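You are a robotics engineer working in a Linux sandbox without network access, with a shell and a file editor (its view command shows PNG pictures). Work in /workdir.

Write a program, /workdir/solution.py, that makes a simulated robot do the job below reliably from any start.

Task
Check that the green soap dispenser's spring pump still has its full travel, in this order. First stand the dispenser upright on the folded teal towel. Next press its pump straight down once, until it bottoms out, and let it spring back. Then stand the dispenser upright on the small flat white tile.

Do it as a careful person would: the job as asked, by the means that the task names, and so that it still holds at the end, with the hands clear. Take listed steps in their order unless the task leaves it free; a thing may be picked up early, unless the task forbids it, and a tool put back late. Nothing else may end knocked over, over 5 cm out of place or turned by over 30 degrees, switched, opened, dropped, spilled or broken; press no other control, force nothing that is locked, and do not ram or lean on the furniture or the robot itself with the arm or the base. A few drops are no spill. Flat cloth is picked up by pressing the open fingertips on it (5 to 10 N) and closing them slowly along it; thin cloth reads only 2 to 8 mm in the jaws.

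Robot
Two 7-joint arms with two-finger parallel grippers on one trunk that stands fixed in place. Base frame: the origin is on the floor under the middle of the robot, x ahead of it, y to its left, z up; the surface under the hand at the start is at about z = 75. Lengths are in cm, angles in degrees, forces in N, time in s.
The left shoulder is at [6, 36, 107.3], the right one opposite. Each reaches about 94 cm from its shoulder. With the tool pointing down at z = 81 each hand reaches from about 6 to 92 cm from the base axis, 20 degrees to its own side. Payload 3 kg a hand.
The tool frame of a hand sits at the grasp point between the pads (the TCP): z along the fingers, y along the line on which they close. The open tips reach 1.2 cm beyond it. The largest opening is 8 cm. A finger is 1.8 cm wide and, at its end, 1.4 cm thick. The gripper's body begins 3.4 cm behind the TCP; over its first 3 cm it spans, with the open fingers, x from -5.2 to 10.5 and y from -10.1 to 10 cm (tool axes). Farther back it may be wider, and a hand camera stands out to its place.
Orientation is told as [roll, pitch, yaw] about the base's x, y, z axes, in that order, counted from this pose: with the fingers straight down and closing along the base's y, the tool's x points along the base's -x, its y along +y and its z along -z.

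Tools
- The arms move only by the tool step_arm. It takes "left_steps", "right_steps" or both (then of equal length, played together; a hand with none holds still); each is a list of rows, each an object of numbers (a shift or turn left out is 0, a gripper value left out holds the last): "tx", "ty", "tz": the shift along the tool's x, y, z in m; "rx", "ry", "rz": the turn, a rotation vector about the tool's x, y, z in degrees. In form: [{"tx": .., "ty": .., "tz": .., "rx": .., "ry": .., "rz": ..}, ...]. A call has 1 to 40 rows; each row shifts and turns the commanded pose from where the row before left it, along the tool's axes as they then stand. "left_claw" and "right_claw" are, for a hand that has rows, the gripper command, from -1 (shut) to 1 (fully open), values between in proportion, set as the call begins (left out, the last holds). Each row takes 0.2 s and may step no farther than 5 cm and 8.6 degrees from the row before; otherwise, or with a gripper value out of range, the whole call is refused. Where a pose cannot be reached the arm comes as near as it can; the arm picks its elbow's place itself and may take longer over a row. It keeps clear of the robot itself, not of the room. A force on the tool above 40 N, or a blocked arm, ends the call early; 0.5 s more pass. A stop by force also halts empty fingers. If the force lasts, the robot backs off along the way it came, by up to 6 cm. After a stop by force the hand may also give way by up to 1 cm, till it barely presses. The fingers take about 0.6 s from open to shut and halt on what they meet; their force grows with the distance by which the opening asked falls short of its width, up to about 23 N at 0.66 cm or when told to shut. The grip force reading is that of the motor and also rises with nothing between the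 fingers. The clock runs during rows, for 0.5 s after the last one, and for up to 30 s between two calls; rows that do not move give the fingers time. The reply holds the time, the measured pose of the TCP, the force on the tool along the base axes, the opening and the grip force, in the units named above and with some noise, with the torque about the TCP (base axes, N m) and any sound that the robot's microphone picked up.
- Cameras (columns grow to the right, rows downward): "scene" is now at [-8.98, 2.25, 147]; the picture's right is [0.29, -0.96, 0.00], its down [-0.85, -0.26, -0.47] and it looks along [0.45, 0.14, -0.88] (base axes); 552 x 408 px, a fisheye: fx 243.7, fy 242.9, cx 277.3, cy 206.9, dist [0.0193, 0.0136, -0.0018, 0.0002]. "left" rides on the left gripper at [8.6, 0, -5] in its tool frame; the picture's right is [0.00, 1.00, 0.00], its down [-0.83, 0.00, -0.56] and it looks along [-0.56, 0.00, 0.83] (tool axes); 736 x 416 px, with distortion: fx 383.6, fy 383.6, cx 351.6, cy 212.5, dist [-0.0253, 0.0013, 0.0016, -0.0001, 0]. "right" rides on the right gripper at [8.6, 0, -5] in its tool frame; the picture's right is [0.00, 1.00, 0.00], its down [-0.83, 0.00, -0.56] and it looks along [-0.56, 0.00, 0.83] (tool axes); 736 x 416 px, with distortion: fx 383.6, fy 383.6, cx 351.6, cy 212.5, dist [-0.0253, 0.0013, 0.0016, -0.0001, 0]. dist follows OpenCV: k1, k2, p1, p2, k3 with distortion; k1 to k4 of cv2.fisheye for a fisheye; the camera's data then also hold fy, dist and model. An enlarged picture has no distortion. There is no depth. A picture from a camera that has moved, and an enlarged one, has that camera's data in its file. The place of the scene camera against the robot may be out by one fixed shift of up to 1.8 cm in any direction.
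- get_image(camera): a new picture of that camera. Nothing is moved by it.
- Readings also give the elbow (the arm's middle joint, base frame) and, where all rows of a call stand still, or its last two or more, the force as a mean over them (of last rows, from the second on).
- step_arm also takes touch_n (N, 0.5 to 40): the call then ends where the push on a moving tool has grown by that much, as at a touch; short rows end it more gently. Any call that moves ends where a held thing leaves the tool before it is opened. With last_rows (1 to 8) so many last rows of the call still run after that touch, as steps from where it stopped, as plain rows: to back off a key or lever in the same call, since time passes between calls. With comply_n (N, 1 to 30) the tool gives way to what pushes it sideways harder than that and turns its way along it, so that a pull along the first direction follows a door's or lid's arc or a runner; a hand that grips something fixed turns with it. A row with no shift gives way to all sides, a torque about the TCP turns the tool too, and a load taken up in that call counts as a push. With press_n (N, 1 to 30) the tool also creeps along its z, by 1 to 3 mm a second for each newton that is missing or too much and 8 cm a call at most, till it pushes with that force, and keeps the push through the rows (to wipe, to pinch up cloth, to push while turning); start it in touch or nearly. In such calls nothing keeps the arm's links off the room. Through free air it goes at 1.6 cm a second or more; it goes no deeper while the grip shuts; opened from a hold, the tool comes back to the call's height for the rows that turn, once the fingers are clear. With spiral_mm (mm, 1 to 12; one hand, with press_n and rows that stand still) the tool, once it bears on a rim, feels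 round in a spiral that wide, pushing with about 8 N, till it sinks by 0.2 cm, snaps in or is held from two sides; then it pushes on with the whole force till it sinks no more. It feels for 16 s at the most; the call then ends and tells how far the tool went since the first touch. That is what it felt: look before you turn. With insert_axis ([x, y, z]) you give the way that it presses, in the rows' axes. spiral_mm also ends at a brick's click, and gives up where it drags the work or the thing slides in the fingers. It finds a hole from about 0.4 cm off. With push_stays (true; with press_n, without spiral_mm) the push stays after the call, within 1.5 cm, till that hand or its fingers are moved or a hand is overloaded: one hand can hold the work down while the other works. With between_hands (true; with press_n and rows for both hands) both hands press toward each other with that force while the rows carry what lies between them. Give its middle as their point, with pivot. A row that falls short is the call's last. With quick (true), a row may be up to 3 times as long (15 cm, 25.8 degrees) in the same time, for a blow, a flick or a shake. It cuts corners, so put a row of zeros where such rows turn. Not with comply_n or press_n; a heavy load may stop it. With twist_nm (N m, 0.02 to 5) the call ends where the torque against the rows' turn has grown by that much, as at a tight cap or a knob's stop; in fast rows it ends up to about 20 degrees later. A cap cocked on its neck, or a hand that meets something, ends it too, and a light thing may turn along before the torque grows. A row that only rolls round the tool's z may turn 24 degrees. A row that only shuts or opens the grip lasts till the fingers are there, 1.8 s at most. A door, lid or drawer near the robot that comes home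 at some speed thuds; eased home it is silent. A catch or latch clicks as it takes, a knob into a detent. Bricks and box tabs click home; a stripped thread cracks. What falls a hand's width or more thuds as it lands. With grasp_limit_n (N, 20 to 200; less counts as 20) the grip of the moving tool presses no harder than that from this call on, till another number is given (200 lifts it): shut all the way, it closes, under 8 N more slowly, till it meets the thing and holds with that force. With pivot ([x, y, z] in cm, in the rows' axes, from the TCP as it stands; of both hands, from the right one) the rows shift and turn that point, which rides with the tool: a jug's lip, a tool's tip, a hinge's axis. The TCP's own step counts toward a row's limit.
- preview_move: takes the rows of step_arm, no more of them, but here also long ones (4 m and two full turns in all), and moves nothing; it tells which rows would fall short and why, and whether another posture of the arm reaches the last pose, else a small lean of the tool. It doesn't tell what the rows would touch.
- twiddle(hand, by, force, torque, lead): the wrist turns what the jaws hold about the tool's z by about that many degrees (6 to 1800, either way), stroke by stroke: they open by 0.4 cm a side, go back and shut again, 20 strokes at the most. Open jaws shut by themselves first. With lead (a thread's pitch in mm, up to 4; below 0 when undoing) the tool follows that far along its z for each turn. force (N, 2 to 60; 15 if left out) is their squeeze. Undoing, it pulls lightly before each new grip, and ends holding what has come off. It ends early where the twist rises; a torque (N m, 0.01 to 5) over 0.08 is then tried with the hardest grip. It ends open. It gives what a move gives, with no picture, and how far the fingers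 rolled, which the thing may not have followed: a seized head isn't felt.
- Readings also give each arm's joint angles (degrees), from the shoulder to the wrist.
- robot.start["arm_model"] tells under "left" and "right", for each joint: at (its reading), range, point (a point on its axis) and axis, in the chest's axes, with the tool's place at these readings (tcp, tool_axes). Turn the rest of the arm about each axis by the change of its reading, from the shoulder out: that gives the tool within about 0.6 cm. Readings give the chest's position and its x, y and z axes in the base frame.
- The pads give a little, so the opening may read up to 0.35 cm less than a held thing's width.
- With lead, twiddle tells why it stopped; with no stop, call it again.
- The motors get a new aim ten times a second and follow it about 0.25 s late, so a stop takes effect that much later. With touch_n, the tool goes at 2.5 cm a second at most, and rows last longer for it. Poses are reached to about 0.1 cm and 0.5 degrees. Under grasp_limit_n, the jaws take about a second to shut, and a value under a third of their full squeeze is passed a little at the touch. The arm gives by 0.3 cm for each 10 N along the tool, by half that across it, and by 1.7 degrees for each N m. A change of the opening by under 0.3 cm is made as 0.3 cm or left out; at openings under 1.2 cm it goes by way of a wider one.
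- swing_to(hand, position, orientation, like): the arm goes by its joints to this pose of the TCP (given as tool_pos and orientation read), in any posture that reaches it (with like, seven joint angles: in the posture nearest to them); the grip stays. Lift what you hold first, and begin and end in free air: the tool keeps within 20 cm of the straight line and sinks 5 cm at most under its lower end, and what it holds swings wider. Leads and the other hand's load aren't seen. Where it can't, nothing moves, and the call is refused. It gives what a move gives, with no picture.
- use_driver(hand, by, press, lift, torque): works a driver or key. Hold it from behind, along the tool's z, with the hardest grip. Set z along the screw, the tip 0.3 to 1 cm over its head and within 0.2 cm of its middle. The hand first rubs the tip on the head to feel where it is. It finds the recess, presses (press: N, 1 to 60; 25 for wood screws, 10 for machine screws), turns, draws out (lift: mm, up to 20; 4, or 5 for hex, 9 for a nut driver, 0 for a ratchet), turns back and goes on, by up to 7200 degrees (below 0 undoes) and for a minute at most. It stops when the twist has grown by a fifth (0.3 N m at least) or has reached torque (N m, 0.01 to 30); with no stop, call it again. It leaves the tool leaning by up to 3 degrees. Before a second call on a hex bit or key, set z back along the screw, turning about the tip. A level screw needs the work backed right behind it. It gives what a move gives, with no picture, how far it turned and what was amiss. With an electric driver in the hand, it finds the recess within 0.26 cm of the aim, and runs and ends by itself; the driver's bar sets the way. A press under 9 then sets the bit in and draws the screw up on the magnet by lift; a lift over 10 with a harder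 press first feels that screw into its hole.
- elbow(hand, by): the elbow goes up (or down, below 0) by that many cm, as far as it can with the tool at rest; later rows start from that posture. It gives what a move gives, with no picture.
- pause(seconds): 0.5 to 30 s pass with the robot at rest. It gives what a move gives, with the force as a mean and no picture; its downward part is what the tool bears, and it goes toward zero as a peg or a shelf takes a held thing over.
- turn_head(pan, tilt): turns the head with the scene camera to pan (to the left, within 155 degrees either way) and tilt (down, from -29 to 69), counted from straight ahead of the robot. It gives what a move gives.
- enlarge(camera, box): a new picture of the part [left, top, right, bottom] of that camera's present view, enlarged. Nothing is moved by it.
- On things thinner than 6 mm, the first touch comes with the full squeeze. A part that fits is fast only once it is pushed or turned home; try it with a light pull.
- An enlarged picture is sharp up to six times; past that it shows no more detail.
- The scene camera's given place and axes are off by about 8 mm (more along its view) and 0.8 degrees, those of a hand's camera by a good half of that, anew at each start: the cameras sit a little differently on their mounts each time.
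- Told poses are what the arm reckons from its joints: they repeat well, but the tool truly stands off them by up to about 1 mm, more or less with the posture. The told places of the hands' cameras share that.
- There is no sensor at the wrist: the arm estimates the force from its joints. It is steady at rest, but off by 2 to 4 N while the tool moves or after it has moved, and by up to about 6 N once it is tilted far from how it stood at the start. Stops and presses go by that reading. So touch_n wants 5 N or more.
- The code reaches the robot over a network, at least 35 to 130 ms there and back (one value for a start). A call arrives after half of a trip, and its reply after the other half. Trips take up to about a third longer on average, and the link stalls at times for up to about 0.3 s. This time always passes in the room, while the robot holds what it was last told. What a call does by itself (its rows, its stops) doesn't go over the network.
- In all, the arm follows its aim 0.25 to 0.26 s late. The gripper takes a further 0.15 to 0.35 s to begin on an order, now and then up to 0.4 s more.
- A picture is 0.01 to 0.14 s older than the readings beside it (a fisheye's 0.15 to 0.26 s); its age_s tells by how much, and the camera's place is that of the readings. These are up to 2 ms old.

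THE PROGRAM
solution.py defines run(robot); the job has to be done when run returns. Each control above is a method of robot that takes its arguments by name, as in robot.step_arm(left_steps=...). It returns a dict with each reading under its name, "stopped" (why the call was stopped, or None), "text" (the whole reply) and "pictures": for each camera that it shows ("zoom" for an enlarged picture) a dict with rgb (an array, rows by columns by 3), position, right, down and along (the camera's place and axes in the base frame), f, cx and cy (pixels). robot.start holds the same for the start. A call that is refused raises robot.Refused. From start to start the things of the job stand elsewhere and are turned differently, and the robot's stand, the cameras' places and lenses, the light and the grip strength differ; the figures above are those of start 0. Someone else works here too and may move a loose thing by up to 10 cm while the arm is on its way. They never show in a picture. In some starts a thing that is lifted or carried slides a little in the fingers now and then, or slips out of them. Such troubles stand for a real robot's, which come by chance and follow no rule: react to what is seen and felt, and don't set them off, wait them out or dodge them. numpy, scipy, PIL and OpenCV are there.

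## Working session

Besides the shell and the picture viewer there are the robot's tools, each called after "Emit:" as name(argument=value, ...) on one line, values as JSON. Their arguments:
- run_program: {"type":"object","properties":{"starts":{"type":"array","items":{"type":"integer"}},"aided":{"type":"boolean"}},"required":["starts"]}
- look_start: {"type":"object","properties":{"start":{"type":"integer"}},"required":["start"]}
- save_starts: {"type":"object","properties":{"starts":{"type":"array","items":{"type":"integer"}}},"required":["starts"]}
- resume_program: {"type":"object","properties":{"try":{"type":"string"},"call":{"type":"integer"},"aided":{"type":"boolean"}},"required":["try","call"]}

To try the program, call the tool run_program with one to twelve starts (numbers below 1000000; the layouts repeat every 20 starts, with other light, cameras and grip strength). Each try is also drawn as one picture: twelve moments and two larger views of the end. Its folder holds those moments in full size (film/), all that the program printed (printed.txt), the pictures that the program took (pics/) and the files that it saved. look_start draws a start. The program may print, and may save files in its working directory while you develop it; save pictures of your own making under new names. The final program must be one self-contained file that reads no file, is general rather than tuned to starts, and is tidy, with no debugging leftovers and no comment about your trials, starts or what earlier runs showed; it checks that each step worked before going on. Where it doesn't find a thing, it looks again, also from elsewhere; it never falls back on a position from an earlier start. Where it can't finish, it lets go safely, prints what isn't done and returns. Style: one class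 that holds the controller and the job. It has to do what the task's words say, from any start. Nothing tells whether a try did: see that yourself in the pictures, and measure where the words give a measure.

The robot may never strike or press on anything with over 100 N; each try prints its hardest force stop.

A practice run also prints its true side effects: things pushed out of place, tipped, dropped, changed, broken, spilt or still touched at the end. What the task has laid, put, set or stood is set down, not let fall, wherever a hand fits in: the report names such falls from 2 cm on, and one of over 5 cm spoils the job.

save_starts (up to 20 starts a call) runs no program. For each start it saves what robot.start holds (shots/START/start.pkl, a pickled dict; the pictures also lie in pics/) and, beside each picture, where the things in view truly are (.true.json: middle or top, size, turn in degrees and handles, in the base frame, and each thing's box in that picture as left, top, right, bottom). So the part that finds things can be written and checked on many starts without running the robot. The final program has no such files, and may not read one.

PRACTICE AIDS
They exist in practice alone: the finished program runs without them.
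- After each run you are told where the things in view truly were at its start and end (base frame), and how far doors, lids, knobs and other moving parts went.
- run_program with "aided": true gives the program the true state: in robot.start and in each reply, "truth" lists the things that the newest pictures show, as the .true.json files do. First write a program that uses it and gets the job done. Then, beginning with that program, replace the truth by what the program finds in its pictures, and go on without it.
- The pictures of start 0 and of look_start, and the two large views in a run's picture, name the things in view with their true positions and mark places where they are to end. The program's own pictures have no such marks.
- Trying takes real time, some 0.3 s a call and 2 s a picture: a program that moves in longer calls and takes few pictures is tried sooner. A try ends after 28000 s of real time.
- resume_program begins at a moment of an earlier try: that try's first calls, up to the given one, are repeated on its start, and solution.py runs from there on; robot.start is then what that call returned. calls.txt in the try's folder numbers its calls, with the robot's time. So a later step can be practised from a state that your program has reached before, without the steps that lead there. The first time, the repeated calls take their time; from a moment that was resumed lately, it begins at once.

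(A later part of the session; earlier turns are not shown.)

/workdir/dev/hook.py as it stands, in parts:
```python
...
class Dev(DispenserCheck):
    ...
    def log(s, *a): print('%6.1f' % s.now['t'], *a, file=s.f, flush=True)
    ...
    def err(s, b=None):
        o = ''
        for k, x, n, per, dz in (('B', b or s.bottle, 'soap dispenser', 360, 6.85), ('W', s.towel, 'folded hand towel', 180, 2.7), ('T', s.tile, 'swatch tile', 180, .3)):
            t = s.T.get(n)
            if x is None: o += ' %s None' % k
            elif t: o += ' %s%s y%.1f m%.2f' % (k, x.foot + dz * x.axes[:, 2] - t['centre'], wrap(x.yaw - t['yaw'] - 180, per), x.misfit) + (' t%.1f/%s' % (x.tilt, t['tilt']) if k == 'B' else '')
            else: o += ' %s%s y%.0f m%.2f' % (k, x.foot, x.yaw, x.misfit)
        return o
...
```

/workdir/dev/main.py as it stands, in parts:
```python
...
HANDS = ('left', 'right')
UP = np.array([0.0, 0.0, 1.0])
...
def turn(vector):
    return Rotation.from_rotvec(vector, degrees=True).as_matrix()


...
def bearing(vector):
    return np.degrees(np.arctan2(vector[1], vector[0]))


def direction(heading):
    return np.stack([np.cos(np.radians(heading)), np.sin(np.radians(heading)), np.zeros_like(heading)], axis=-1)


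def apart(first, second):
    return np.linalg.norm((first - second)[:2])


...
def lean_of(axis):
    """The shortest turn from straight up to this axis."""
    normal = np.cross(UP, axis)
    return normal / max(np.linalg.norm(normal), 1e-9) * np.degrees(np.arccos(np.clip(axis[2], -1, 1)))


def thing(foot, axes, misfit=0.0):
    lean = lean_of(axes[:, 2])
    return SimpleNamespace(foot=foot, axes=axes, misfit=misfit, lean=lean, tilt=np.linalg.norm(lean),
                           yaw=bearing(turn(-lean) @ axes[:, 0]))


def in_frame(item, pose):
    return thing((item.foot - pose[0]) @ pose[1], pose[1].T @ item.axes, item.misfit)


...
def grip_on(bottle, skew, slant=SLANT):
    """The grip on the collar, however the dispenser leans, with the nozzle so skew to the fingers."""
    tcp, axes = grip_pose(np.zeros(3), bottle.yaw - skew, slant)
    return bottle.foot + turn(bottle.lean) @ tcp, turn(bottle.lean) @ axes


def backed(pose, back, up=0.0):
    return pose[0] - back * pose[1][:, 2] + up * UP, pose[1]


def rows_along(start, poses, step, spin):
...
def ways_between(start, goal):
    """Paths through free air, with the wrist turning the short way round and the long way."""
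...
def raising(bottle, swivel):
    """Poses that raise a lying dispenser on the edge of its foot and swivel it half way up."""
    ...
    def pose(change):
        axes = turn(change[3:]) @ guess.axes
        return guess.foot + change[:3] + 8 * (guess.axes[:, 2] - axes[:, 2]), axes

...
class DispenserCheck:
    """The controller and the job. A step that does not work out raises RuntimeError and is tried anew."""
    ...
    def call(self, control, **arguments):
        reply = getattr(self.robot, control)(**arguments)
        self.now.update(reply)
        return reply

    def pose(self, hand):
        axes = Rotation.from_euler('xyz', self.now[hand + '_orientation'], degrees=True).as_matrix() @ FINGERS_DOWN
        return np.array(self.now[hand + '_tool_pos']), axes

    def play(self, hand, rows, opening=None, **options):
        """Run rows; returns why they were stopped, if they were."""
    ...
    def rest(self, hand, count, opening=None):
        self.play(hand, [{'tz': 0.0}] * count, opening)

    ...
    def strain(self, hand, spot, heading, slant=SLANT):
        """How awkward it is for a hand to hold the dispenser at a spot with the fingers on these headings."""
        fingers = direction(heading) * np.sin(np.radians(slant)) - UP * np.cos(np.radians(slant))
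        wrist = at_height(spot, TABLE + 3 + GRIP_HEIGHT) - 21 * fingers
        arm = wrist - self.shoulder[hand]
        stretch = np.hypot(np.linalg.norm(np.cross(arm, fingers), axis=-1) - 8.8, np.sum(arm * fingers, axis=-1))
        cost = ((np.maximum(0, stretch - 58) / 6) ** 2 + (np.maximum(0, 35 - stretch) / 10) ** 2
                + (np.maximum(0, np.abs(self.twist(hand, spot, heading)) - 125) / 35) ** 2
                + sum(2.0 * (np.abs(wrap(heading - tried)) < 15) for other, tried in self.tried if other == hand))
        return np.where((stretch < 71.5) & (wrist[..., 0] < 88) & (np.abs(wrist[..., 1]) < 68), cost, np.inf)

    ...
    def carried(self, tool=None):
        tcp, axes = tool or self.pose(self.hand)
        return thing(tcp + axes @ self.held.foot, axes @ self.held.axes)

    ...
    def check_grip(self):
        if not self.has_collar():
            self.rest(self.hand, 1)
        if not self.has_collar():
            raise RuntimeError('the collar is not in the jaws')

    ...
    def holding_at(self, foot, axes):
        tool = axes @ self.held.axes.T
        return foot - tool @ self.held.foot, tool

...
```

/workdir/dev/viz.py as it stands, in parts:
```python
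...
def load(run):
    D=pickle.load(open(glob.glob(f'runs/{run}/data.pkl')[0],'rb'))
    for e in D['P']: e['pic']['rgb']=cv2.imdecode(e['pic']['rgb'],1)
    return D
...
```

```bash
cd /workdir && for n in 14 16; do grep -v "   p " runs/013_start$n/log.txt | cut -c1-135 | grep -v "sight_held\|sight_bottle\|STOP"; echo; done; for d in runs/013_*; do grep "set_down" $d/log.txt | awk '{printf "%.2f ",$3}'; grep stands_on_tile $d/log.txt | sed 's/.*T\[/T[/'; grep "   p " $d/log.txt | awk '{printf "%s/%s ",$(NF-1),$NF}'; echo; done
```

```text
   9.9 survey  B[-0.17 -0.17  0.1 ] y-1.5 m0.00 t0.4/0 W[-0.17 -0.27  0.  ] y-0.5 m0.05 T[-0.04  0.1   0.  ] y-0.3 m0.01 cpu 3.1 
  18.8 plan left skew 20 swing -140 cost 7.0 towel [81.99 -5.14 80.5 ] cpu 0.1
  28.3 grasp None 3.06 27.7 [  4  39   6  92 -28  92 -23] elb 126.58
  57.5 set_down 80.46097262433359 8.01 0.1 [  12   39   25   84  -71   32 -105] elb 127.2
  57.5 deliver True 8.01 0.1 [  12   39   25   84  -71   32 -105] elb 127.2
  77.7 press_pump None 8.01 0.1 [  11   39   26   84  -72   32 -104] elb 127.21
  84.4 plan right skew 10 swing -9 cost 2.3 tile [ 50.66 -38.9   75.6 ] cpu 0.1
  98.8 grasp None 3.04 27.9 [  35   47  -20   87  -40    4 -118] elb 123.41
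  98.8 lookout [ 50.66 -23.9   75.  ] 3.04 27.9 [  35   47  -20   87  -40    4 -118] elb 123.41
 116.1 deliver RAISED RuntimeError('the right arm fell short') w 3.04 28.1
 133.9 make_safe None 8.01 0.2 [ 115   25  -89  159   10  -19 -151] elb 135.8
 133.9 plan right skew 30 swing -1 cost 2.5 tile [ 50.66 -38.9   75.6 ] cpu 0.0
 142.8 grasp None 3.04 28.7 [  90   46  -61  145   17  -12 -129] elb 126.31
 142.8 lookout [ 54.54 -24.42  75.  ] 3.04 28.7 [  90   46  -61  145   17  -12 -129] elb 126.31
 156.2 set_down RAISED RuntimeError('the right arm fell short') w 3.04 28.2
 156.2 deliver RAISED RuntimeError('the right arm fell short') w 3.04 28.2
 174.1 make_safe None 8.01 0.1 [ 132   40 -104  168    8   -4 -128] elb 132.81
 174.1 plan right skew 50 swing 1 cost 4.9 tile [ 50.59 -39.1   75.6 ] cpu 0.0
 182.6 grasp None 3.04 27.7 [ 101   50  -72  154   13    0 -108] elb 125.7
 182.6 lookout [ 53.7  -27.51  75.  ] 3.04 27.7 [ 101   50  -72  154   13    0 -108] elb 125.7
 199.9 set_down 75.5567734186363 7.96 0.1 [ 129   47 -106  169    9    8 -120] elb 130.6
 202.4 stands_on_tile  B[-0.04 -0.14 -0.05] y0.3 m0.00 t0.0/0 W[-0.12  0.54  0.  ] y-1.3 m0.01 T[-0.21 -0.    0.  ] y-0.4 m0.10 cpu 0.2
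 202.4 deliver True 7.96 0.0 [ 157   67 -124  167   13   40 -124] elb 123.79
 207.9 END [-0.3 -0.1  7.2] yaw -1.0 tilt 0

  10.3 survey  B[-0.34 -0.14  0.38] y-0.4 m0.00 t0.2/0 W[-0.4  -0.23  0.  ] y-0.2 m0.03 T[-0.25 -0.1   0.  ] y-0.2 m0.02 cpu 4.5 
  20.4 plan left skew -10 swing 23 cost 2.8 towel [75.53 11.87 80.5 ] cpu 0.0
  28.4 grasp RAISED RuntimeError('the left arm fell short') w 7.99 0.1
  28.4 deliver RAISED RuntimeError('the left arm fell short') w 7.99 0.1
  30.1 make_safe None 7.99 0.0 [ -10  -19   18  166  -31  -17 -150] elb 139.71
  30.1 plan left skew -30 swing 24 cost 3.6 towel [75.71 11.79 80.5 ] cpu 0.0
  38.9 grasp None 3.03 21.6 [-102  -38  124  150    0  -31 -136] elb 129.51
  58.5 set_down 80.57052127014204 7.99 0.0 [ -91  -47  109  110    8   26 -123] elb 126.8
  58.5 deliver True 7.99 0.0 [ -91  -47  109  110    8   26 -123] elb 126.8
  78.9 press_pump None 7.99 0.1 [ -91  -48  108  111    8   24 -122] elb 126.6
  84.6 plan right skew -10 swing -30 cost 1.8 tile [ 70.95 -40.2   75.6 ] cpu 0.1
  98.0 grasp None 3.03 21.2 [  38   50   -6   76  -55   19 -106] elb 121.4
  98.0 lookout [ 70.95 -25.2   75.  ] 3.03 21.2 [  38   50   -6   76  -55   19 -106] elb 121.4
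 131.3 set_down 75.55353178360821 7.96 0.0 [ 39  13 -46 127 -98   6 -63] elb 136.8
 133.9 stands_on_tile  B[ 0.14  0.04 -0.05] y0.0 m0.00 t0.0/0 W[0.29 0.19 0.  ] y-0.3 m0.01 T[0.01 0.07 0.  ] y0.0 m0.18 cpu 0.2 True
 133.9 deliver True 7.96 0.0 [ 42 -20 -39 144 -82  30 -88] elb 139.19
 140.4 END [-0.2  0.   7.2] yaw 0.0 tilt 0

80.56 75.72 T[-0.03 -0.09  0.  ] y1.1 m0.23 cpu 0.2 True
-0.4]/-0.0 -0.2]/-0.0 -1.0]/-0.0 9.7]/0.65 13.5]/0.98 16.4]/1.12 18.3]/1.22 20.0]/1.3 23.0]/1.3 10.5]/0.71 -1.7]/-0.0 -0.7]/-0.0 -0.7]/-0.0 
80.46 0.00 75.56 T[-0.21 -0.    0.  ] y-0.4 m0.10 cpu 0.2 True
0.8]/-0.0 0.0]/-0.0 0.1]/-0.0 10.6]/0.69 15.9]/0.98 17.4]/1.16 18.4]/1.23 21.0]/1.3 23.8]/1.3 10.9]/0.72 -0.3]/-0.0 0.9]/-0.0 -0.7]/-0.0 
80.49 75.70 T[0.38 0.1  0.  ] y0.3 m0.12 cpu 0.3 True
-0.9]/-0.0 2.4]/-0.0 2.3]/-0.0 10.9]/0.76 14.6]/1.06 15.4]/1.21 17.1]/1.3 20.1]/1.3 22.8]/1.3 7.0]/0.65 -1.2]/-0.0 -2.6]/-0.0 -0.8]/-0.0 
80.57 75.55 T[0.01 0.07 0.  ] y0.0 m0.18 cpu 0.2 True
-0.7]/-0.0 0.2]/-0.0 0.3]/-0.0 13.7]/0.76 17.3]/1.05 20.1]/1.22 21.7]/1.3 26.1]/1.3 29.4]/1.3 7.5]/0.56 -1.3]/-0.0 -0.9]/-0.0 -1.4]/-0.0 
80.80 75.96 T[-0.07 -0.11  0.  ] y-0.2 m0.24 cpu 0.3 True
-0.4]/-0.0 -1.3]/-0.0 -1.6]/-0.0 10.4]/0.73 15.6]/1.04 17.3]/1.17 19.1]/1.29 22.3]/1.3 26.2]/1.3 8.7]/0.63 -1.8]/-0.0 -1.3]/-0.0 -0.5]/-0.0 
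80.48 75.53 T[-0.13 -0.28  0.  ] y-0.3 m0.25 cpu 0.2 True
-0.2]/-0.0 -2.1]/-0.0 -2.1]/-0.0 10.0]/0.73 12.8]/0.97 14.4]/1.1 16.3]/1.23 17.8]/1.3 20.5]/1.3 6.7]/0.6 -1.3]/-0.0 -3.1]/-0.0 -0.9]/-0.0 
80.53 75.51 T[-0.11 -0.1   0.  ] y0.8 m0.22 cpu 0.2 True
-1.0]/-0.0 -1.8]/-0.0 -1.8]/-0.0 12.2]/0.72 16.9]/1.06 20.0]/1.24 22.4]/1.3 25.9]/1.3 8.8]/0.56 -1.4]/-0.0 -0.4]/-0.0 -0.5]/-0.0 
80.82 75.87 T[-0.1  -0.17  0.  ] y-0.4 m0.16 cpu 0.3 True
-1.3]/-0.0 0.5]/-0.0 0.6]/-0.0 9.1]/0.73 13.0]/1.01 14.7]/1.14 16.1]/1.26 17.9]/1.3 20.4]/1.3 8.4]/0.79 -2.7]/-0.0 -2.5]/-0.0 -1.1]/-0.0 
```

```bash
cd /workdir && python - <<'E'
p='/workdir/dev/main.py'; s=open(p).read()
a='''        cost = ((np.maximum(0, stretch - 58) / 6) ** 2 + (np.maximum(0, 35 - stretch) / 10) ** 2
'''
b='''        outward = np.maximum(0, np.cos(np.radians(heading - bearing(spot - self.shoulder[hand]))))
        cost = ((np.maximum(0, stretch - 58) / 6) ** 2 + (np.maximum(0, 35 - stretch) / 10) ** 2
                + (max(0, 68 - apart(spot, self.shoulder[hand])) / 6 * outward ** 2) ** 2
'''
assert a in s; s=s.replace(a,b); open(p,'w').write(s)
E
cat > dev/topple.py <<'E'
_pt = DispenserCheck.pass_through
def _pass(s, foot, axes):
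    if not hasattr(s, 'rng'):
        s.rng = np.random.default_rng(int(s.robot.start['pictures']['left']['rgb'].sum())); s.k = s.rng.integers(2, 22)
    _pt(s, foot, axes); s.k -= 1
    if s.tag == 'stand_up':
        s.call('get_image', camera=s.hand); s.log('   rise', s.err(s.carried())[:50], s.now[s.hand + '_contact_force'], s.now[s.hand + '_width'])
    if s.k == 0:
        lean = turn(38 * s.rng.choice([-1, 1]) * axes[:, 0]); top = foot + 12 * UP
        s.log('TOPPLE at', foot)
        s.play(s.hand, rows_along(s.pose(s.hand), [s.holding_at(top - 12 * lean[:, 2] - 1.2 * UP, lean @ axes)], 2, 7))
        s.rest(s.hand, 4, 8)
        s.play(s.hand, rows_along(s.pose(s.hand), [backed(s.pose(s.hand), 7)], 2, 7))
        s.play(s.hand, rows_along(s.pose(s.hand), [backed(s.holding_at(foot, axes), 5, 2)], 2, 7))
        s.check_grip()
Dev.pass_through = _pass
E
cat dev/main.py dev/hook.py dev/topple.py > solution.py
```

```text
(no output)
```

Emit:
run_program(starts=[14,16,19,5,7,9], aided=true)

```text
start 14: the program ran to its end; ended at 220 s after 210 calls; force stops 0; side effects: none; picture: runs/014_start14/film.png
truly, at the start (base frame, cm): soap dispenser middle [61.3, 35.8, 81.8], turned -24.0 degrees; folded hand towel middle [84.8, -6.3, 77.7], turned 160.0 degrees; soap dispenser pump middle [60.4, 36.2, 90.8], slid to -0.0 (shut 0.0, open 1.3); swatch tile middle [50.7, -39.0, 75.3], turned -174.0 degrees; powder compact middle [75.0, 32.2, 75.6], turned -98.0 degrees; powder compact lid middle [80.6, 31.4, 79.9], turned to 110.0 degrees (shut 0.0, open 125.0)
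truly, at the end (base frame, cm): soap dispenser middle [50.8, -39.0, 82.5], turned 5.0 degrees; folded hand towel middle [84.8, -6.3, 77.7], turned 160.0 degrees; soap dispenser pump middle [49.8, -39.1, 91.4], slid to -0.0 (shut 0.0, open 1.3); swatch tile middle [50.7, -39.0, 75.3], turned -174.0 degrees
truly, parts that move: soap dispenser pump slides from 0 (shut) to 13 (open) mm: -0 at the start, -0 to 13 on the way, -0 at the end; powder compact lid turns from 0 (shut) to 125 (open) degrees: 110 at the start, 110 to 110 on the way, 110 at the end; mirror head turns from 0 (shut) to 50 (open) degrees: 0 at the start, 0 to 0 on the way, 0 at the end; mirror light button slides from 0 (shut) to 2 (open) mm: -0 at the start, -0 to -0 on the way, -0 at the end; top left desk drawer slides from 0 (shut) to 380 (open) mm: 0 at the start, 0 to 0 on the way, 0 at the end; contour palette lid turns from 0 (shut) to 125 (open) degrees: -0 at the start, -0 to -0 on the way, -0 at the end; sanitiser lid turns from 0 (shut) to 105 (open) degrees: -0 at the start, -0 to -0 on the way, -0 at the end; sanitiser start button slides from 0 (shut) to 2 (open) mm: -0 at the start, -0 to -0 on the way, -0 at the end
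Setback: the left arm was stopped: stopped in row 2 (left hand): the held thing left the tool; the commanded pose is now the measured one.
Setback: the collar is not in the jaws.
The pump bottomed out 1.2 cm down (full travel: 1.3 cm) and sprang back.
All steps are done.

start 16: the program ran to its end; ended at 467 s after 2683 calls; force stops 0; side effects: hand soap tipped; hand soap was dropped, not set down; picture: runs/014_start16/film.png
truly, at the start (base frame, cm): soap dispenser middle [57.7, 21.6, 81.8], turned 157.0 degrees; folded hand towel middle [78.4, 13.8, 77.7], turned 169.0 degrees; soap dispenser pump middle [58.6, 21.2, 90.8], slid to -0.0 (shut 0.0, open 1.3); swatch tile middle [71.2, -40.1, 75.3], turned 146.0 degrees
truly, at the end (base frame, cm): soap dispenser middle [61.4, 22.3, 77.4], turned 157.0 degrees; folded hand towel middle [78.4, 13.8, 77.7], turned 169.0 degrees; soap dispenser pump middle [65.8, 30.2, 77.3], slid to -0.0 (shut 0.0, open 1.3); swatch tile middle [71.2, -40.1, 75.3], turned 146.0 degrees
truly, parts that move: soap dispenser pump slides from 0 (shut) to 13 (open) mm: -0 at the start, -0 to -0 on the way, -0 at the end; powder compact lid turns from 0 (shut) to 125 (open) degrees: 110 at the start, 110 to 110 on the way, 110 at the end; top left desk drawer slides from 0 (shut) to 380 (open) mm: 0 at the start, 0 to 0 on the way, 0 at the end
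Setback: the collar is not in the jaws.
Setback: no arm can raise the dispenser from there.
Setback: no arm can raise the dispenser from there.
Setback: no arm can raise the dispenser from there.
Setback: no arm can raise the dispenser from there.
Setback: no arm can raise the dispenser from there.
Setback: no arm can raise the dispenser from there.
Setback: no arm can raise the dispenser from there.
Setback: no arm can raise the dispenser from there.
Setback: no arm can raise the dispenser from there.
Setback: no arm can raise the dispenser from there.
Setback: no arm can raise the dispenser from there.
Setback: no arm can raise the dispenser from there.
Setback: no arm can raise the dispenser from there.
Setback: no arm can raise the dispenser from there.
Setback: no arm can raise the dispenser from there.
Setback: no arm can raise the dispenser from there.
Setback: no arm can raise the dispenser from there.
Setback: no arm can raise the dispenser from there.
Setback: no arm can raise the dispenser from there.
Setback: no arm can raise the dispenser from there.
Setback: no arm can raise the dispenser from there.
Setback: no arm can raise the dispenser from there.
Not done: stand the dispenser on the towel; press the pump; stand the dispenser on the tile.

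start 19: the program ran to its end; ended at 157 s after 138 calls; force stops 0; side effects: none; picture: runs/014_start19/film.png
truly, at the start (base frame, cm): soap dispenser middle [58.2, 32.8, 81.8], turned -153.0 degrees; folded hand towel middle [75.9, 4.0, 77.7], turned 96.0 degrees; soap dispenser pump middle [59.1, 33.2, 90.8], slid to -0.0 (shut 0.0, open 1.3); swatch tile middle [67.4, -47.8, 75.3], turned -94.0 degrees; powder compact lid middle [82.7, 26.2, 79.9], turned to 110.1 degrees (shut 0.0, open 125.0); lipstick cap middle [80.0, 41.0, 80.1], turned -89.0 degrees; powder compact middle [77.1, 27.0, 75.6], turned -98.0 degrees; locking flap middle [96.3, -21.8, 89.3], turned to -0.0 degrees (shut 0.0, open 100.0); lipstick middle [80.0, 41.0, 78.3], turned -89.0 degrees; mirror head middle [98.2, 38.0, 96.0], turned to 0.0 degrees (shut 0.0, open 50.0); stained powder puff middle [83.1, -34.3, 77.9]; lid middle [75.5, 51.5, 79.8], turned -70.0 degrees; powder puff middle [83.2, -35.5, 77.8]; powder puff middle [83.8, -36.3, 77.9]
truly, at the end (base frame, cm): soap dispenser middle [67.4, -47.6, 82.5], turned 87.0 degrees; folded hand towel middle [75.9, 4.0, 77.7], turned 96.0 degrees; soap dispenser pump middle [67.4, -48.6, 91.4], slid to -0.0 (shut 0.0, open 1.3); swatch tile middle [67.4, -47.8, 75.3], turned -94.0 degrees
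truly, parts that move: soap dispenser pump slides from 0 (shut) to 13 (open) mm: -0 at the start, -0 to 13 on the way, -0 at the end; powder compact lid turns from 0 (shut) to 125 (open) degrees: 110.1 at the start, 110.1 to 110.1 on the way, 110.1 at the end; locking flap turns from 0 (shut) to 100 (open) degrees: -0 at the start, -0 to -0 on the way, -0 at the end; mirror head turns from 0 (shut) to 50 (open) degrees: 0 at the start, 0 to 0 on the way, 0 at the end; mirror light button slides from 0 (shut) to 2 (open) mm: -0 at the start, -0 to -0 on the way, -0 at the end; top left desk drawer slides from 0 (shut) to 380 (open) mm: 0 at the start, 0 to 0 on the way, 0 at the end; carry handle turns from 0 (shut) to 90 (open) degrees: 41.6 at the start, 41.6 to 41.6 on the way, 41.6 at the end; puff case lid turns from 0 (shut) to 184 (open) degrees: 184 at the start, 184 to 184 on the way, 184 at the end
Setback: the collar is not in the jaws.
The pump bottomed out 1.2 cm down (full travel: 1.3 cm) and sprang back.
All steps are done.

start 5: the program ran to its end; ended at 177 s after 150 calls; force stops 0; side effects: none; picture: runs/014_start5/film.png
truly, at the start (base frame, cm): soap dispenser middle [68.5, 30.9, 81.8], turned 141.0 degrees; folded hand towel middle [65.9, -0.7, 77.7], turned 12.0 degrees; soap dispenser pump middle [69.3, 30.3, 90.8], slid to -0.0 (shut 0.0, open 1.3); swatch tile middle [49.6, -38.7, 75.3], turned -50.0 degrees
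truly, at the end (base frame, cm): soap dispenser middle [49.5, -38.6, 82.5], turned 129.0 degrees; folded hand towel middle [65.9, -0.8, 77.7], turned 12.0 degrees; soap dispenser pump middle [50.2, -39.4, 91.4], slid to -0.0 (shut 0.0, open 1.3); swatch tile middle [49.6, -38.7, 75.3], turned -50.0 degrees
truly, parts that move: soap dispenser pump slides from 0 (shut) to 13 (open) mm: -0 at the start, -0 to 13 on the way, -0 at the end; powder compact lid turns from 0 (shut) to 125 (open) degrees: 110 at the start, 110 to 110 on the way, 110 at the end; mirror head turns from 0 (shut) to 50 (open) degrees: 0 at the start, 0 to 0 on the way, 0 at the end; mirror light button slides from 0 (shut) to 2 (open) mm: -0 at the start, -0 to -0 on the way, -0 at the end; top left desk drawer slides from 0 (shut) to 380 (open) mm: 0 at the start, 0 to 0 on the way, 0 at the end
Setback: the left arm fell short.
Setback: the collar is not in the jaws.
The pump bottomed out 1.2 cm down (full travel: 1.3 cm) and sprang back.
All steps are done.

start 7: the program ran to its end; ended at 217 s after 2693 calls; force stops 0; side effects: hand soap tipped; picture: runs/014_start7/film.png
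truly, at the start (base frame, cm): soap dispenser middle [65.0, 25.2, 81.8], turned 115.0 degrees; folded hand towel middle [59.1, -13.7, 77.7], turned -41.0 degrees; soap dispenser pump middle [65.4, 24.3, 90.8], slid to -0.0 (shut 0.0, open 1.3); swatch tile middle [61.0, -44.9, 75.3], turned 38.0 degrees; powder compact lid middle [80.6, 19.0, 79.9], turned to 110.0 degrees (shut 0.0, open 125.0); powder compact middle [75.0, 19.8, 75.6], turned -98.0 degrees
truly, at the end (base frame, cm): soap dispenser middle [68.8, 0.1, 77.4], turned 69.0 degrees; folded hand towel middle [59.1, -13.7, 77.7], turned -41.0 degrees; soap dispenser pump middle [76.8, -4.0, 77.3], slid to -0.0 (shut 0.0, open 1.3); swatch tile middle [61.0, -44.9, 75.3], turned 38.0 degrees
truly, parts that move: soap dispenser pump slides from 0 (shut) to 13 (open) mm: -0 at the start, -0 to -0 on the way, -0 at the end; powder compact lid turns from 0 (shut) to 125 (open) degrees: 110 at the start, 110 to 110 on the way, 110 at the end; mirror head turns from 0 (shut) to 50 (open) degrees: 0 at the start, 0 to 0 on the way, 0 at the end; mirror light button slides from 0 (shut) to 2 (open) mm: -0 at the start, -0 to -0 on the way, -0 at the end; sanitiser start button slides from 0 (shut) to 2 (open) mm: -0 at the start, -0 to -0 on the way, -0 at the end; top left desk drawer slides from 0 (shut) to 380 (open) mm: 0 at the start, 0 to 0 on the way, 0 at the end
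Setback: the collar is not in the jaws.
Setback: no arm can raise the dispenser from there.
Setback: no arm can raise the dispenser from there.
Setback: no arm can raise the dispenser from there.
Setback: no arm can raise the dispenser from there.
Setback: no arm can raise the dispenser from there.
Setback: no arm can raise the dispenser from there.
Setback: no arm can raise the dispenser from there.
Setback: no arm can raise the dispenser from there.
Setback: no arm can raise the dispenser from there.
Setback: no arm can raise the dispenser from there.
Setback: no arm can raise the dispenser from there.
Setback: no arm can raise the dispenser from there.
Setback: no arm can raise the dispenser from there.
Setback: no arm can raise the dispenser from there.
Setback: no arm can raise the dispenser from there.
Setback: no arm can raise the dispenser from there.
Setback: no arm can raise the dispenser from there.
Setback: no arm can raise the dispenser from there.
Setback: no arm can raise the dispenser from there.
Setback: no arm can raise the dispenser from there.
Setback: no arm can raise the dispenser from there.
Setback: no arm can raise the dispenser from there.
Not done: stand the dispenser on the towel; press the pump; stand the dispenser on the tile.

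start 9: the program ran to its end; ended at 209 s after 199 calls; force stops 0; side effects: none; picture: runs/014_start9/film.png
truly, at the start (base frame, cm): soap dispenser middle [50.5, 9.4, 81.8], turned 167.0 degrees; folded hand towel middle [74.2, -1.2, 77.7], turned -68.0 degrees; soap dispenser pump middle [51.5, 9.2, 90.8], slid to -0.0 (shut 0.0, open 1.3); swatch tile middle [49.8, -51.4, 75.3], turned -152.0 degrees; powder compact lid middle [72.7, 26.2, 79.9], turned to 110.0 degrees (shut 0.0, open 125.0); powder compact middle [67.1, 27.0, 75.6], turned -98.0 degrees
truly, at the end (base frame, cm): soap dispenser middle [49.8, -51.5, 82.5], turned 28.0 degrees; folded hand towel middle [74.2, -1.2, 77.7], turned -68.0 degrees; soap dispenser pump middle [48.9, -52.0, 91.4], slid to -0.0 (shut 0.0, open 1.3); swatch tile middle [49.8, -51.4, 75.3], turned -152.0 degrees
truly, parts that move: soap dispenser pump slides from 0 (shut) to 13 (open) mm: -0 at the start, -0 to 13 on the way, -0 at the end; powder compact lid turns from 0 (shut) to 125 (open) degrees: 110 at the start, 110 to 110 on the way, 110 at the end; carry handle turns from 0 (shut) to 90 (open) degrees: 41.6 at the start, 41.6 to 41.6 on the way, 41.6 at the end
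Setback: the collar is not in the jaws.
The pump bottomed out 1.1 cm down (full travel: 1.3 cm) and sprang back.
All steps are done.
```

```bash
cd /workdir; for n in 14 16 7 9; do echo "== $n"; grep -v "   p " runs/014_start$n/log.txt | cut -c1-125 | sed -n '/TOPPLE/,$p' | grep -v "sight_held\|STOP" | head -$([ $n = 14 ] && echo 34 || ([ $n = 9 ] && echo 24 || echo 7)); done
```

```text
== 14
  50.8 TOPPLE at [76.92 19.07 77.  ]
  58.7 deliver RAISED RuntimeError('the collar is not in the jaws') w 7.96 0.0
  64.4 sight_bottle  B[0.02 0.27 0.05] y174.9 m0.01 t95.7/90 W[-0.22 -0.28  0.  ] y-0.7 m0.05 T[-0.04  0.1   0.  ] y-0.3 m0.0
  64.4 make_safe None 7.96 0.1 [ 24  40  12  70 -53  87 -66] elb 126.52
  71.1 sight_bottle  B[-0.17 -0.07 -0.07] y177.8 m0.00 t90.5/90 W[ 0.04 -0.99  0.  ] y-0.1 m0.02 T[-0.04  0.1   0.  ] y-0.3 m
  72.9 sight_bottle  B[-0.14 -0.02 -0.04] y177.9 m0.00 t90.7/90 W[ 0.04 -0.99  0.  ] y-0.1 m0.02 T[-0.04  0.1   0.  ] y-0.3 m
  77.8 grasp None 3.04 27.6 [ 12  44   3 107 -31  12  49] elb 124.49
  78.6    rise  B[-0.18 -0.06 -0.04] y177.9 m0.00 t90.5/89 W[ 0.0 [-0.5, -0.6, -0.2] 3.04
  79.5    rise  B[-0.1  -0.13  0.13] y178.0 m0.00 t83.1/81 W[ 0.0 [0.2, 0.5, -1.4] 3.04
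  80.7    rise  B[-0.08 -0.14  0.05] y178.0 m0.00 t75.6/74 W[ 0.0 [-1.3, 0.6, 0.2] 3.04
  81.9    rise  B[-0.12 -0.09  0.13] y178.0 m0.00 t67.7/66 W[ 0.0 [-0.5, 0.4, 0.8] 3.04
  83.1    rise  B[-0.05 -0.13  0.22] y178.8 m0.00 t60.1/58 W[ 0.0 [0.0, -0.1, 0.6] 3.04
  84.3    rise  B[-0.05 -0.11  0.22] y178.8 m0.00 t52.5/50 W[ 0.0 [-0.3, 0.2, -1.3] 3.04
  85.7    rise  B[-0.08 -0.04  0.17] y179.3 m0.00 t48.2/46 W[ 0.0 [-0.8, 0.1, 0.5] 3.04
  87.3    rise  B[-0.08 -0.08  0.15] y179.3 m0.00 t45.6/43 W[ 0.0 [-0.7, -0.1, 1.0] 3.04
  88.8    rise  B[-0.13 -0.05  0.12] y179.6 m0.00 t42.9/41 W[ 0.0 [-0.4, 0.4, -2.8] 3.04
  90.4    rise  B[-0.03  0.04  0.2 ] y-180.0 m0.00 t40.3/38 W[ 0. [-1.4, 0.5, -1.5] 3.04
  92.0    rise  B[-0.05 -0.02  0.22] y179.7 m0.00 t38.3/35 W[ 0.0 [-1.9, 1.1, -1.9] 3.04
  93.3    rise  B[-0.07 -0.05  0.2 ] y179.9 m0.00 t34.1/30 W[ 0.0 [-2.4, 0.6, -2.8] 3.04
  94.5    rise  B[-0.1  -0.03  0.23] y-179.9 m0.00 t27.2/24 W[ 0. [-0.7, 1.5, -1.2] 3.04
  95.6    rise  B[-0.16  0.    0.22] y-179.2 m0.00 t20.7/17 W[ 0. [-0.6, -0.4, -2.8] 3.04
  96.7    rise  B[-0.15 -0.01  0.24] y-178.8 m0.00 t13.3/10 W[ 0. [-1.7, 2.0, -4.8] 3.04
  98.0    rise  B[-0.23 -0.03  0.18] y-179.2 m0.00 t6.9/3 W[ 0.04 [-2.2, 1.4, -3.2] 3.04
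  99.1    rise  B[-0.14 -0.1   0.09] y-179.2 m0.00 t0.2/3 W[ 0.04 [-2.9, 1.1, -4.0] 3.04
 100.3    rise  B[-0.14 -0.11  0.09] y-179.1 m0.00 t0.3/4 W[ 0.04 [-1.9, 1.0, -4.2] 3.04
 101.3    rise  B[-0.19 -0.12  0.09] y-179.3 m0.00 t0.3/3 W[ 0.04 [-1.9, 0.6, -3.6] 3.04
 110.3 set_down 75.2159334538828 8.01 0.1 [ 29  36   0  98 -93  60 -49] elb 128.01
 113.3 sight_bottle  B[ 0.21  0.17 -0.05] y-0.1 m0.00 t0.0/0 W[ 0.   -0.31  0.  ] y0.9 m0.01 T[-0.04  0.1   0.  ] y-0.3 m0.02
 113.3 stand_up None 8.01 0.2 [ 18  28   4 100 -67  40 -80] elb 131.51
 113.3 plan left skew -20 swing 28 cost 8.7 towel [82.16 -5.18 80.5 ] cpu 0.1
 117.6 sight_bottle  B[ 0.29 -0.02 -0.05] y-0.7 m0.00 t0.0/0 W[ 0.05 -0.63  0.  ] y-0.5 m0.02 T[-0.04  0.1   0.  ] y-0.3 m0.0
 119.1 sight_bottle  B[ 0.27 -0.05 -0.05] y-1.2 m0.00 t0.0/0 W[-0.14 -0.89  0.  ] y-0.5 m0.02 T[-0.04  0.1   0.  ] y-0.3 m0.0
 124.5 grasp None 3.06 28.3 [ -29   61   44   94  -47    2 -187] elb 117.39
 145.1 set_down 80.57234949675144 7.99 0.1 [  36   36   -9   89  -39   14 -127] elb 128.12
== 16
  42.6 TOPPLE at [60.34 20.22 82.5 ]
  50.4 deliver RAISED RuntimeError('the collar is not in the jaws') w 7.99 0.1
  56.8 sight_bottle  B[0.02 0.05 0.5 ] y-175.9 m0.01 t90.7/90 W[-0.31 -0.23  0.  ] y-0.8 m0.01 T[-0.24 -0.07  0.  ] y-0.2 m0.
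  56.8 make_safe None 7.99 0.1 [ 43  22  18  94 -61  56 -86] elb 133.81
  56.8 stand_up RAISED RuntimeError('no arm can raise the dispenser from there') w 7.99 0.1
  56.8 make_safe None 7.99 0.1 [ 43  22  18  94 -61  56 -86] elb 133.81
  56.8 stand_up RAISED RuntimeError('no arm can raise the dispenser from there') w 7.99 0.1
== 7
  46.2 TOPPLE at [59.74 -7.54 82.5 ]
  54.0 deliver RAISED RuntimeError('the collar is not in the jaws') w 8.01 0.0
  59.9 sight_bottle  B[-0.27 -0.37  0.3 ] y-177.8 m0.00 t92.5/90 W[-0.41 -0.44  0.  ] y-0.2 m0.00 T[-0.12 -0.1   0.  ] y-0.5 
  59.9 make_safe None 7.98 0.2 [15 18  6 97 49 70 75] elb 134.81
  59.9 stand_up RAISED RuntimeError('no arm can raise the dispenser from there') w 7.98 0.2
  59.9 make_safe None 7.98 0.2 [15 18  6 97 49 70 75] elb 134.81
  59.9 stand_up RAISED RuntimeError('no arm can raise the dispenser from there') w 7.98 0.2
== 9
  40.1 TOPPLE at [53.57  4.06 77.  ]
  47.7 deliver RAISED RuntimeError('the collar is not in the jaws') w 8.0 0.0
  53.0 sight_bottle  B[ 0.13 -0.15  0.04] y-1.9 m0.00 t92.5/90 W[0.59 0.37 0.  ] y0.6 m0.01 T[-0.21  0.    0.  ] y0.0 m0.05 c
  53.0 make_safe None 7.97 0.1 [ 31   2  27 126 -62  53 -69] elb 138.61
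  58.9 sight_bottle  B[ 0.14 -0.01 -0.2 ] y0.2 m0.02 t90.5/90 W[0.71 0.02 0.  ] y-0.2 m0.04 T[-0.21  0.    0.  ] y0.0 m0.05 c
  60.5 sight_bottle  B[ 0.06 -0.1  -0.02] y1.6 m0.01 t91.1/90 W[0.71 0.02 0.  ] y-0.2 m0.04 T[-0.21  0.    0.  ] y0.0 m0.05 c
  66.0 grasp None 3.05 33.7 [ 31  32  12 132  38  -4 -63] elb 129.8
  66.7    rise  B[ 0.05 -0.13 -0.03] y1.6 m0.00 t91.0/89 W[0.71 0 [-0.7, 2.3, -1.7] 3.05
  67.9    rise  B[ 0.02 -0.1   0.11] y1.9 m0.00 t82.0/79 W[0.71 0 [0.7, 0.1, -2.1] 3.05
  69.0    rise  B[ 0.07 -0.13  0.01] y0.3 m0.00 t71.8/70 W[0.71 0 [0.5, 2.5, -0.1] 3.05
  70.1    rise  B[0.08 0.   0.24] y0.6 m0.00 t62.8/59 W[0.71 0.02 [1.5, -1.5, 0.6] 3.05
  71.2    rise  B[0.07 0.04 0.21] y0.0 m0.00 t53.4/50 W[0.71 0.02 [-0.6, -0.4, -0.1] 3.05
  72.3    rise  B[ 0.13 -0.01  0.11] y0.1 m0.00 t47.9/45 W[0.71 0 [-0.5, -1.2, 1.2] 3.05
  73.6    rise  B[0.07 0.01 0.22] y0.3 m0.00 t44.7/41 W[0.71 0.02 [0.0, -0.9, 1.8] 3.05
  74.8    rise  B[-0.02  0.1   0.26] y0.3 m0.00 t41.7/37 W[0.71 0 [-2.2, -0.1, 0.3] 3.05
  76.1    rise  B[-0.16  0.02  0.26] y0.6 m0.00 t38.6/34 W[0.71 0 [1.4, -1.6, 0.2] 3.05
  77.2    rise  B[-0.18 -0.02  0.21] y0.0 m0.00 t33.5/28 W[0.71 0 [-0.3, -1.5, -2.1] 3.05
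  78.2    rise  B[-0.31  0.04  0.16] y0.4 m0.00 t25.2/19 W[0.71 0 [0.6, -0.4, -3.1] 3.05
  79.2    rise  B[-0.27  0.07  0.17] y0.4 m0.00 t16.9/11 W[0.71 0 [0.7, -1.0, -1.6] 3.05
  80.3    rise  B[-0.32  0.09  0.11] y-0.2 m0.00 t8.4/2 W[0.71 0. [-0.2, -0.7, -2.0] 3.05
  81.3    rise  B[-0.28  0.11  0.01] y-0.3 m0.00 t0.4/6 W[0.71 0. [-0.5, 0.5, -2.1] 3.05
  82.4    rise  B[-0.25  0.11  0.09] y-0.1 m0.00 t0.1/6 W[0.71 0. [0.4, 0.6, -3.3] 3.05
  83.5    rise  B[-0.3   0.05  0.06] y0.4 m0.00 t0.5/6 W[0.71 0.0 [0.1, -1.0, -4.6] 3.05
  92.0 set_down 75.21312254750418 7.97 0.0 [114  41 -57 117 -56  48 -51] elb 128.2
```

```bash
cd /workdir && grep -n "get_image" runs/014_start7/calls.txt | tail -1; grep -n "get_image" runs/014_start16/calls.txt | tail -1; cat > dev/dbg.py <<'E'

def run(robot):
    j = DispenserCheck.__new__(DispenserCheck); j.robot = robot; j.now = dict(robot.start); j.tried = []
    j.shoulder = {'left': np.array([6, 36, 107.3]), 'right': np.array([6, -36, 107.3])}
    T = {t['name']: t for t in robot.start['truth']}
    c, p = np.array(T['soap dispenser']['centre']), np.array(T['soap dispenser pump']['centre'])
    heading = bearing(p - c); a = direction(heading)
    bottle = thing(c - 6.85 * a, turn(lean_of(a)) @ turn((heading + 90) * UP)); skew = 90
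    f = open('log.txt', 'w'); print(bottle.foot, heading, file=f)
    for hand in HANDS:
        for slant in (72, 86):
            for swivel in (-120, -60, 0, 60, 120):
                grip = grip_on(bottle, skew, slant); held = in_frame(bottle, grip)
                path = [(pose.foot - pose.axes @ held.axes.T @ held.foot, pose.axes @ held.axes.T) for pose in raising(bottle, swivel)]
                for way in ways_between(j.pose(hand), backed(grip, 14)):
                    rows = rows_along(j.pose(hand), way + [grip, *path, backed(path[-1], 6), backed(path[-1], 7, 5)], 100, 60)
                    try: t = robot.preview_move(**{hand + '_steps': rows})['text']
                    except robot.Refused as e: t = 'REF ' + str(e)
                    print(hand, slant, swivel, len(way), len(rows), t[:330].replace('\n', ' '), file=f)
E
cat dev/main.py dev/dbg.py > solution.py
```

```text
51:51 60.0 s get_image
41:41 56.9 s get_image
```

Emit:
resume_program(try="014_start7", call=51, aided=true)

```text
start 7: the program ran to its end; ended at 62 s after 40 calls; force stops 0; side effects: hand soap tipped; picture: runs/015_start7/film.png
truly, at the start (base frame, cm): soap dispenser middle [65.0, 25.2, 81.8], turned 115.0 degrees; folded hand towel middle [59.1, -13.7, 77.7], turned -41.0 degrees; soap dispenser pump middle [65.4, 24.3, 90.8], slid to -0.0 (shut 0.0, open 1.3); swatch tile middle [61.0, -44.9, 75.3], turned 38.0 degrees; powder compact lid middle [80.6, 19.0, 79.9], turned to 110.0 degrees (shut 0.0, open 125.0); powder compact middle [75.0, 19.8, 75.6], turned -98.0 degrees
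truly, at the end (base frame, cm): soap dispenser middle [68.8, 0.1, 77.4], turned 69.0 degrees; folded hand towel middle [59.1, -13.7, 77.7], turned -41.0 degrees; soap dispenser pump middle [76.8, -4.0, 77.3], slid to -0.0 (shut 0.0, open 1.3); swatch tile middle [61.0, -44.9, 75.3], turned 38.0 degrees; powder compact lid middle [80.6, 19.0, 79.9], turned to 110.0 degrees (shut 0.0, open 125.0); powder compact middle [75.0, 19.8, 75.6], turned -98.0 degrees
truly, parts that move: soap dispenser pump slides from 0 (shut) to 13 (open) mm: -0 at the start, -0 to -0 on the way, -0 at the end; powder compact lid turns from 0 (shut) to 125 (open) degrees: 110 at the start, 110 to 110 on the way, 110 at the end; mirror head turns from 0 (shut) to 50 (open) degrees: 0 at the start, 0 to 0 on the way, 0 at the end; mirror light button slides from 0 (shut) to 2 (open) mm: -0 at the start, -0 to -0 on the way, -0 at the end; sanitiser start button slides from 0 (shut) to 2 (open) mm: -0 at the start, -0 to -0 on the way, -0 at the end; top left desk drawer slides from 0 (shut) to 380 (open) mm: 0 at the start, 0 to 0 on the way, 0 at the end; locking flap turns from 0 (shut) to 100 (open) degrees: -0 at the start, -0 to -0 on the way, -0 at the end
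```

```bash
cd /workdir && head -1 runs/015_start7/log.txt; sed -n '2p;26p' runs/015_start7/log.txt; awk 'NR>1 && NR%2==0' runs/015_start7/log.txt | sed 's/Nothing was moved\.//' | cut -c1-170; python - <<'E'
import pickle
s=pickle.load(open('shots/0/start.pkl','rb'))
print(s['arm_model']['left']['range'],s['arm_model']['right']['range'])
E
cat dev/kin.py
```

```text
[62.70395723  3.22422192 77.4       ] -27.135139622076878
left 72 -120 5 24 left hand would fall short: row 3, 4, 5, 6, 7, 8, 9, 10, 11, 12, 13, 22, 23, 24 (row 3: joint 7 at its end (1 is at the shoulder); short by 3.5 cm and 22.0 degrees; no clear posture reaches the last pose from here; it does with the tool turned by [-8.0, -5.0, 29.0] degrees about the base axes)
right 72 0 7 20 right hand would fall short: row 6, 7, 8, 9, 10, 11, 12, 13, 14, 15, 16, 17, 18, 19, 20 (row 6: the arm is stretched; short by 6.2 cm and 16.0 degrees; another posture of the arm reaches the last pose)
left 72 -120 5 24 left hand would fall short: row 3, 4, 5, 6, 7, 8, 9, 10, 11, 12, 13, 22, 23, 24 (row 3: joint 7 at its end (1 is at the shoulder); short by 3.5 cm and 2
left 72 -60 5 21 left hand would fall short: row 3, 4, 5, 6, 7, 8, 9, 10, 11, 12 (row 3: joint 7 at its end (1 is at the shoulder); short by 3.5 cm and 22.0 degrees; anot
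left 72 0 5 18 left hand would fall short: row 3, 4, 5, 6, 7, 8, 9, 10, 11, 12, 13, 14, 16, 17, 18 (row 3: joint 7 at its end (1 is at the shoulder); short by 3.5 cm and 
left 72 60 5 21 left hand would fall short: row 3, 4, 5, 6, 7, 8, 9, 10, 11, 12, 13, 14, 15, 16, 17, 18, 19, 20, 21 (row 3: joint 7 at its end (1 is at the shoulder); sho
left 72 120 5 24 left hand would fall short: row 3, 4, 5, 6, 7, 8, 9, 10, 11, 12, 13, 14, 15, 16, 17, 18, 19, 20, 21, 22, 23, 24 (row 3: joint 7 at its end (1 is at the s
left 86 -120 5 24 left hand would fall short: row 3, 4, 5, 6, 7, 8, 9, 10, 11, 12, 13, 21, 22, 23, 24 (row 3: joint 7 at its end (1 is at the shoulder); short by 2.0 cm a
left 86 -60 5 21 left hand would fall short: row 3, 4, 5, 6, 7, 8, 9, 10, 11, 12 (row 3: joint 7 at its end (1 is at the shoulder); short by 2.0 cm and 14.0 degrees; anot
left 86 0 5 18 left hand would fall short: row 3, 4, 5, 6, 7, 8, 9, 10, 11, 12, 15, 16, 17, 18 (row 3: joint 7 at its end (1 is at the shoulder); short by 2.0 cm and 14.0
left 86 60 5 21 left hand would fall short: row 3, 4, 5, 6, 7, 8, 9, 10, 11, 12, 13, 14, 15, 16, 17, 18, 19, 20, 21 (row 3: joint 7 at its end (1 is at the shoulder); sho
left 86 120 5 24 left hand would fall short: row 3, 4, 5, 6, 7, 8, 9, 10, 11, 12, 13, 14, 15, 16, 17, 18, 19, 20, 21, 22, 23, 24 (row 3: joint 7 at its end (1 is at the s
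right 72 -120 7 26 right hand would fall short: row 6, 7, 8, 9, 10, 11, 12, 13, 14, 15, 16, 17, 18, 19, 20, 21, 22, 23, 24, 25, 26 (row 6: the arm is stretched; short by 
right 72 -60 7 23 right hand would fall short: row 6, 7, 8, 9, 10, 11, 12, 13, 14, 15, 16, 17, 18, 19, 20, 21, 22, 23 (row 6: the arm is stretched; short by 6.2 cm and 16
right 72 0 7 20 right hand would fall short: row 6, 7, 8, 9, 10, 11, 12, 13, 14, 15, 16, 17, 18, 19, 20 (row 6: the arm is stretched; short by 6.2 cm and 16.0 degrees; an
right 72 60 7 23 right hand would fall short: row 6, 7, 8, 9, 10, 11, 12, 13, 14, 15, 16, 17, 18, 19, 20, 21, 22, 23 (row 6: the arm is stretched; short by 6.2 cm and 16.
right 72 120 7 26 right hand would fall short: row 6, 7, 8, 9, 10, 11, 12, 13, 14, 15, 16, 17, 18, 19, 20, 21, 22, 23, 24, 25, 26 (row 6: the arm is stretched; short by 6
right 86 -120 7 26 right hand would fall short: row 7, 8, 9, 10, 11, 12, 13, 14, 15, 16, 17, 18, 19, 20, 21, 22, 23, 24, 25, 26 (row 7: the arm would meet the other arm; 
right 86 -60 7 23 right hand would fall short: row 7, 8, 9, 10, 11, 12, 13, 14, 15, 16, 17, 18, 19, 20, 21, 22, 23 (row 7: the arm would meet the other arm; short by 14.9
right 86 0 7 20 right hand would fall short: row 7, 8, 9, 10, 11, 12, 13, 14, 15, 16, 17, 18, 19, 20 (row 7: the arm would meet the other arm; short by 14.9 cm and 0.0 de
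right 86 60 7 23 right hand would fall short: row 7, 8, 9, 10, 11, 12, 13, 14, 15, 16, 17, 18, 19, 20, 21, 22, 23 (row 7: the arm would meet the other arm; short by 14.9 
right 86 120 7 26 right hand would fall short: row 7, 8, 9, 10, 11, 12, 13, 14, 15, 16, 17, 18, 19, 20, 21, 22, 23, 24, 25, 26 (row 7: the arm would meet the other arm; s
[[-164.0, 164.0], [-99.0, 99.0], [-164.0, 164.0], [6.0, 174.0], [-164.0, 164.0], [-33.0, 179.0], [-209.0, 119.0]] [[-164.0, 164.0], [-99.0, 99.0], [-164.0, 164.0], [6.0, 174.0], [-164.0, 164.0], [-33.0, 179.0], [-209.0, 119.0]]
import numpy as np
from scipy.spatial.transform import Rotation as Rot
class Arm:
    def __init__(s,m,chest):
        s.at=np.radians(m['at']); s.lim=np.radians(m['range']); s.pt=np.array(m['point'])+chest; s.ax=np.array(m['axis']); s.ax/=np.linalg.norm(s.ax,axis=1)[:,None]
        s.tcp=np.array(m['tcp'])+chest; s.R=Rot.from_matrix(np.array(m['tool_axes']).T).as_matrix()
    def fk(s,q):
        n=len(q); R=np.tile(np.eye(3),(n,1,1)); t=np.zeros((n,3)); P=[];A=[]
        for j in range(7):
            P.append(R@s.pt[j]+t); A.append(R@s.ax[j])
            R=R@Rot.from_rotvec(np.outer(q[:,j]-s.at[j],s.ax[j])).as_matrix()
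            t=P[-1]-R@s.pt[j]
        return R@s.tcp+t,R@s.R,np.stack(P,1),np.stack(A,1)
    def ik(s,p,R,q,it=40):
        q=q.copy(); mid=s.lim.mean(1); half=(s.lim[:,1]-s.lim[:,0])/2
        for k in range(it):
            p0,R0,P,A=s.fk(q)
            e=np.hstack([(p-p0)/30,Rot.from_matrix(R@R0.transpose(0,2,1)).as_rotvec()])
            e*=np.minimum(1,0.4/(np.linalg.norm(e,axis=1)+1e-9))[:,None]
            J=np.concatenate([np.cross(A,p0[:,None]-P)/30,A],2).transpose(0,2,1)
            Ji=J.transpose(0,2,1)@np.linalg.inv(J@J.transpose(0,2,1)+2e-3*np.eye(6))
            z=-0.3*((q-mid)/half)**5-0.05*q*np.array([0,0,1,0,0,0,0]) if k<it-6 else 0*q
            q=q+z+(Ji@(e-(J@z[...,None])[...,0])[...,None])[...,0]
            q=np.clip(q,s.lim[:,0],s.lim[:,1])
        p0,R0,P,A=s.fk(q)
        err=np.linalg.norm(p-p0,axis=1)+30*Rot.from_matrix(R@R0.transpose(0,2,1)).magnitude()
        return q,err,np.degrees(np.minimum(q-s.lim[:,0],s.lim[:,1]-q)).min(1),P
```

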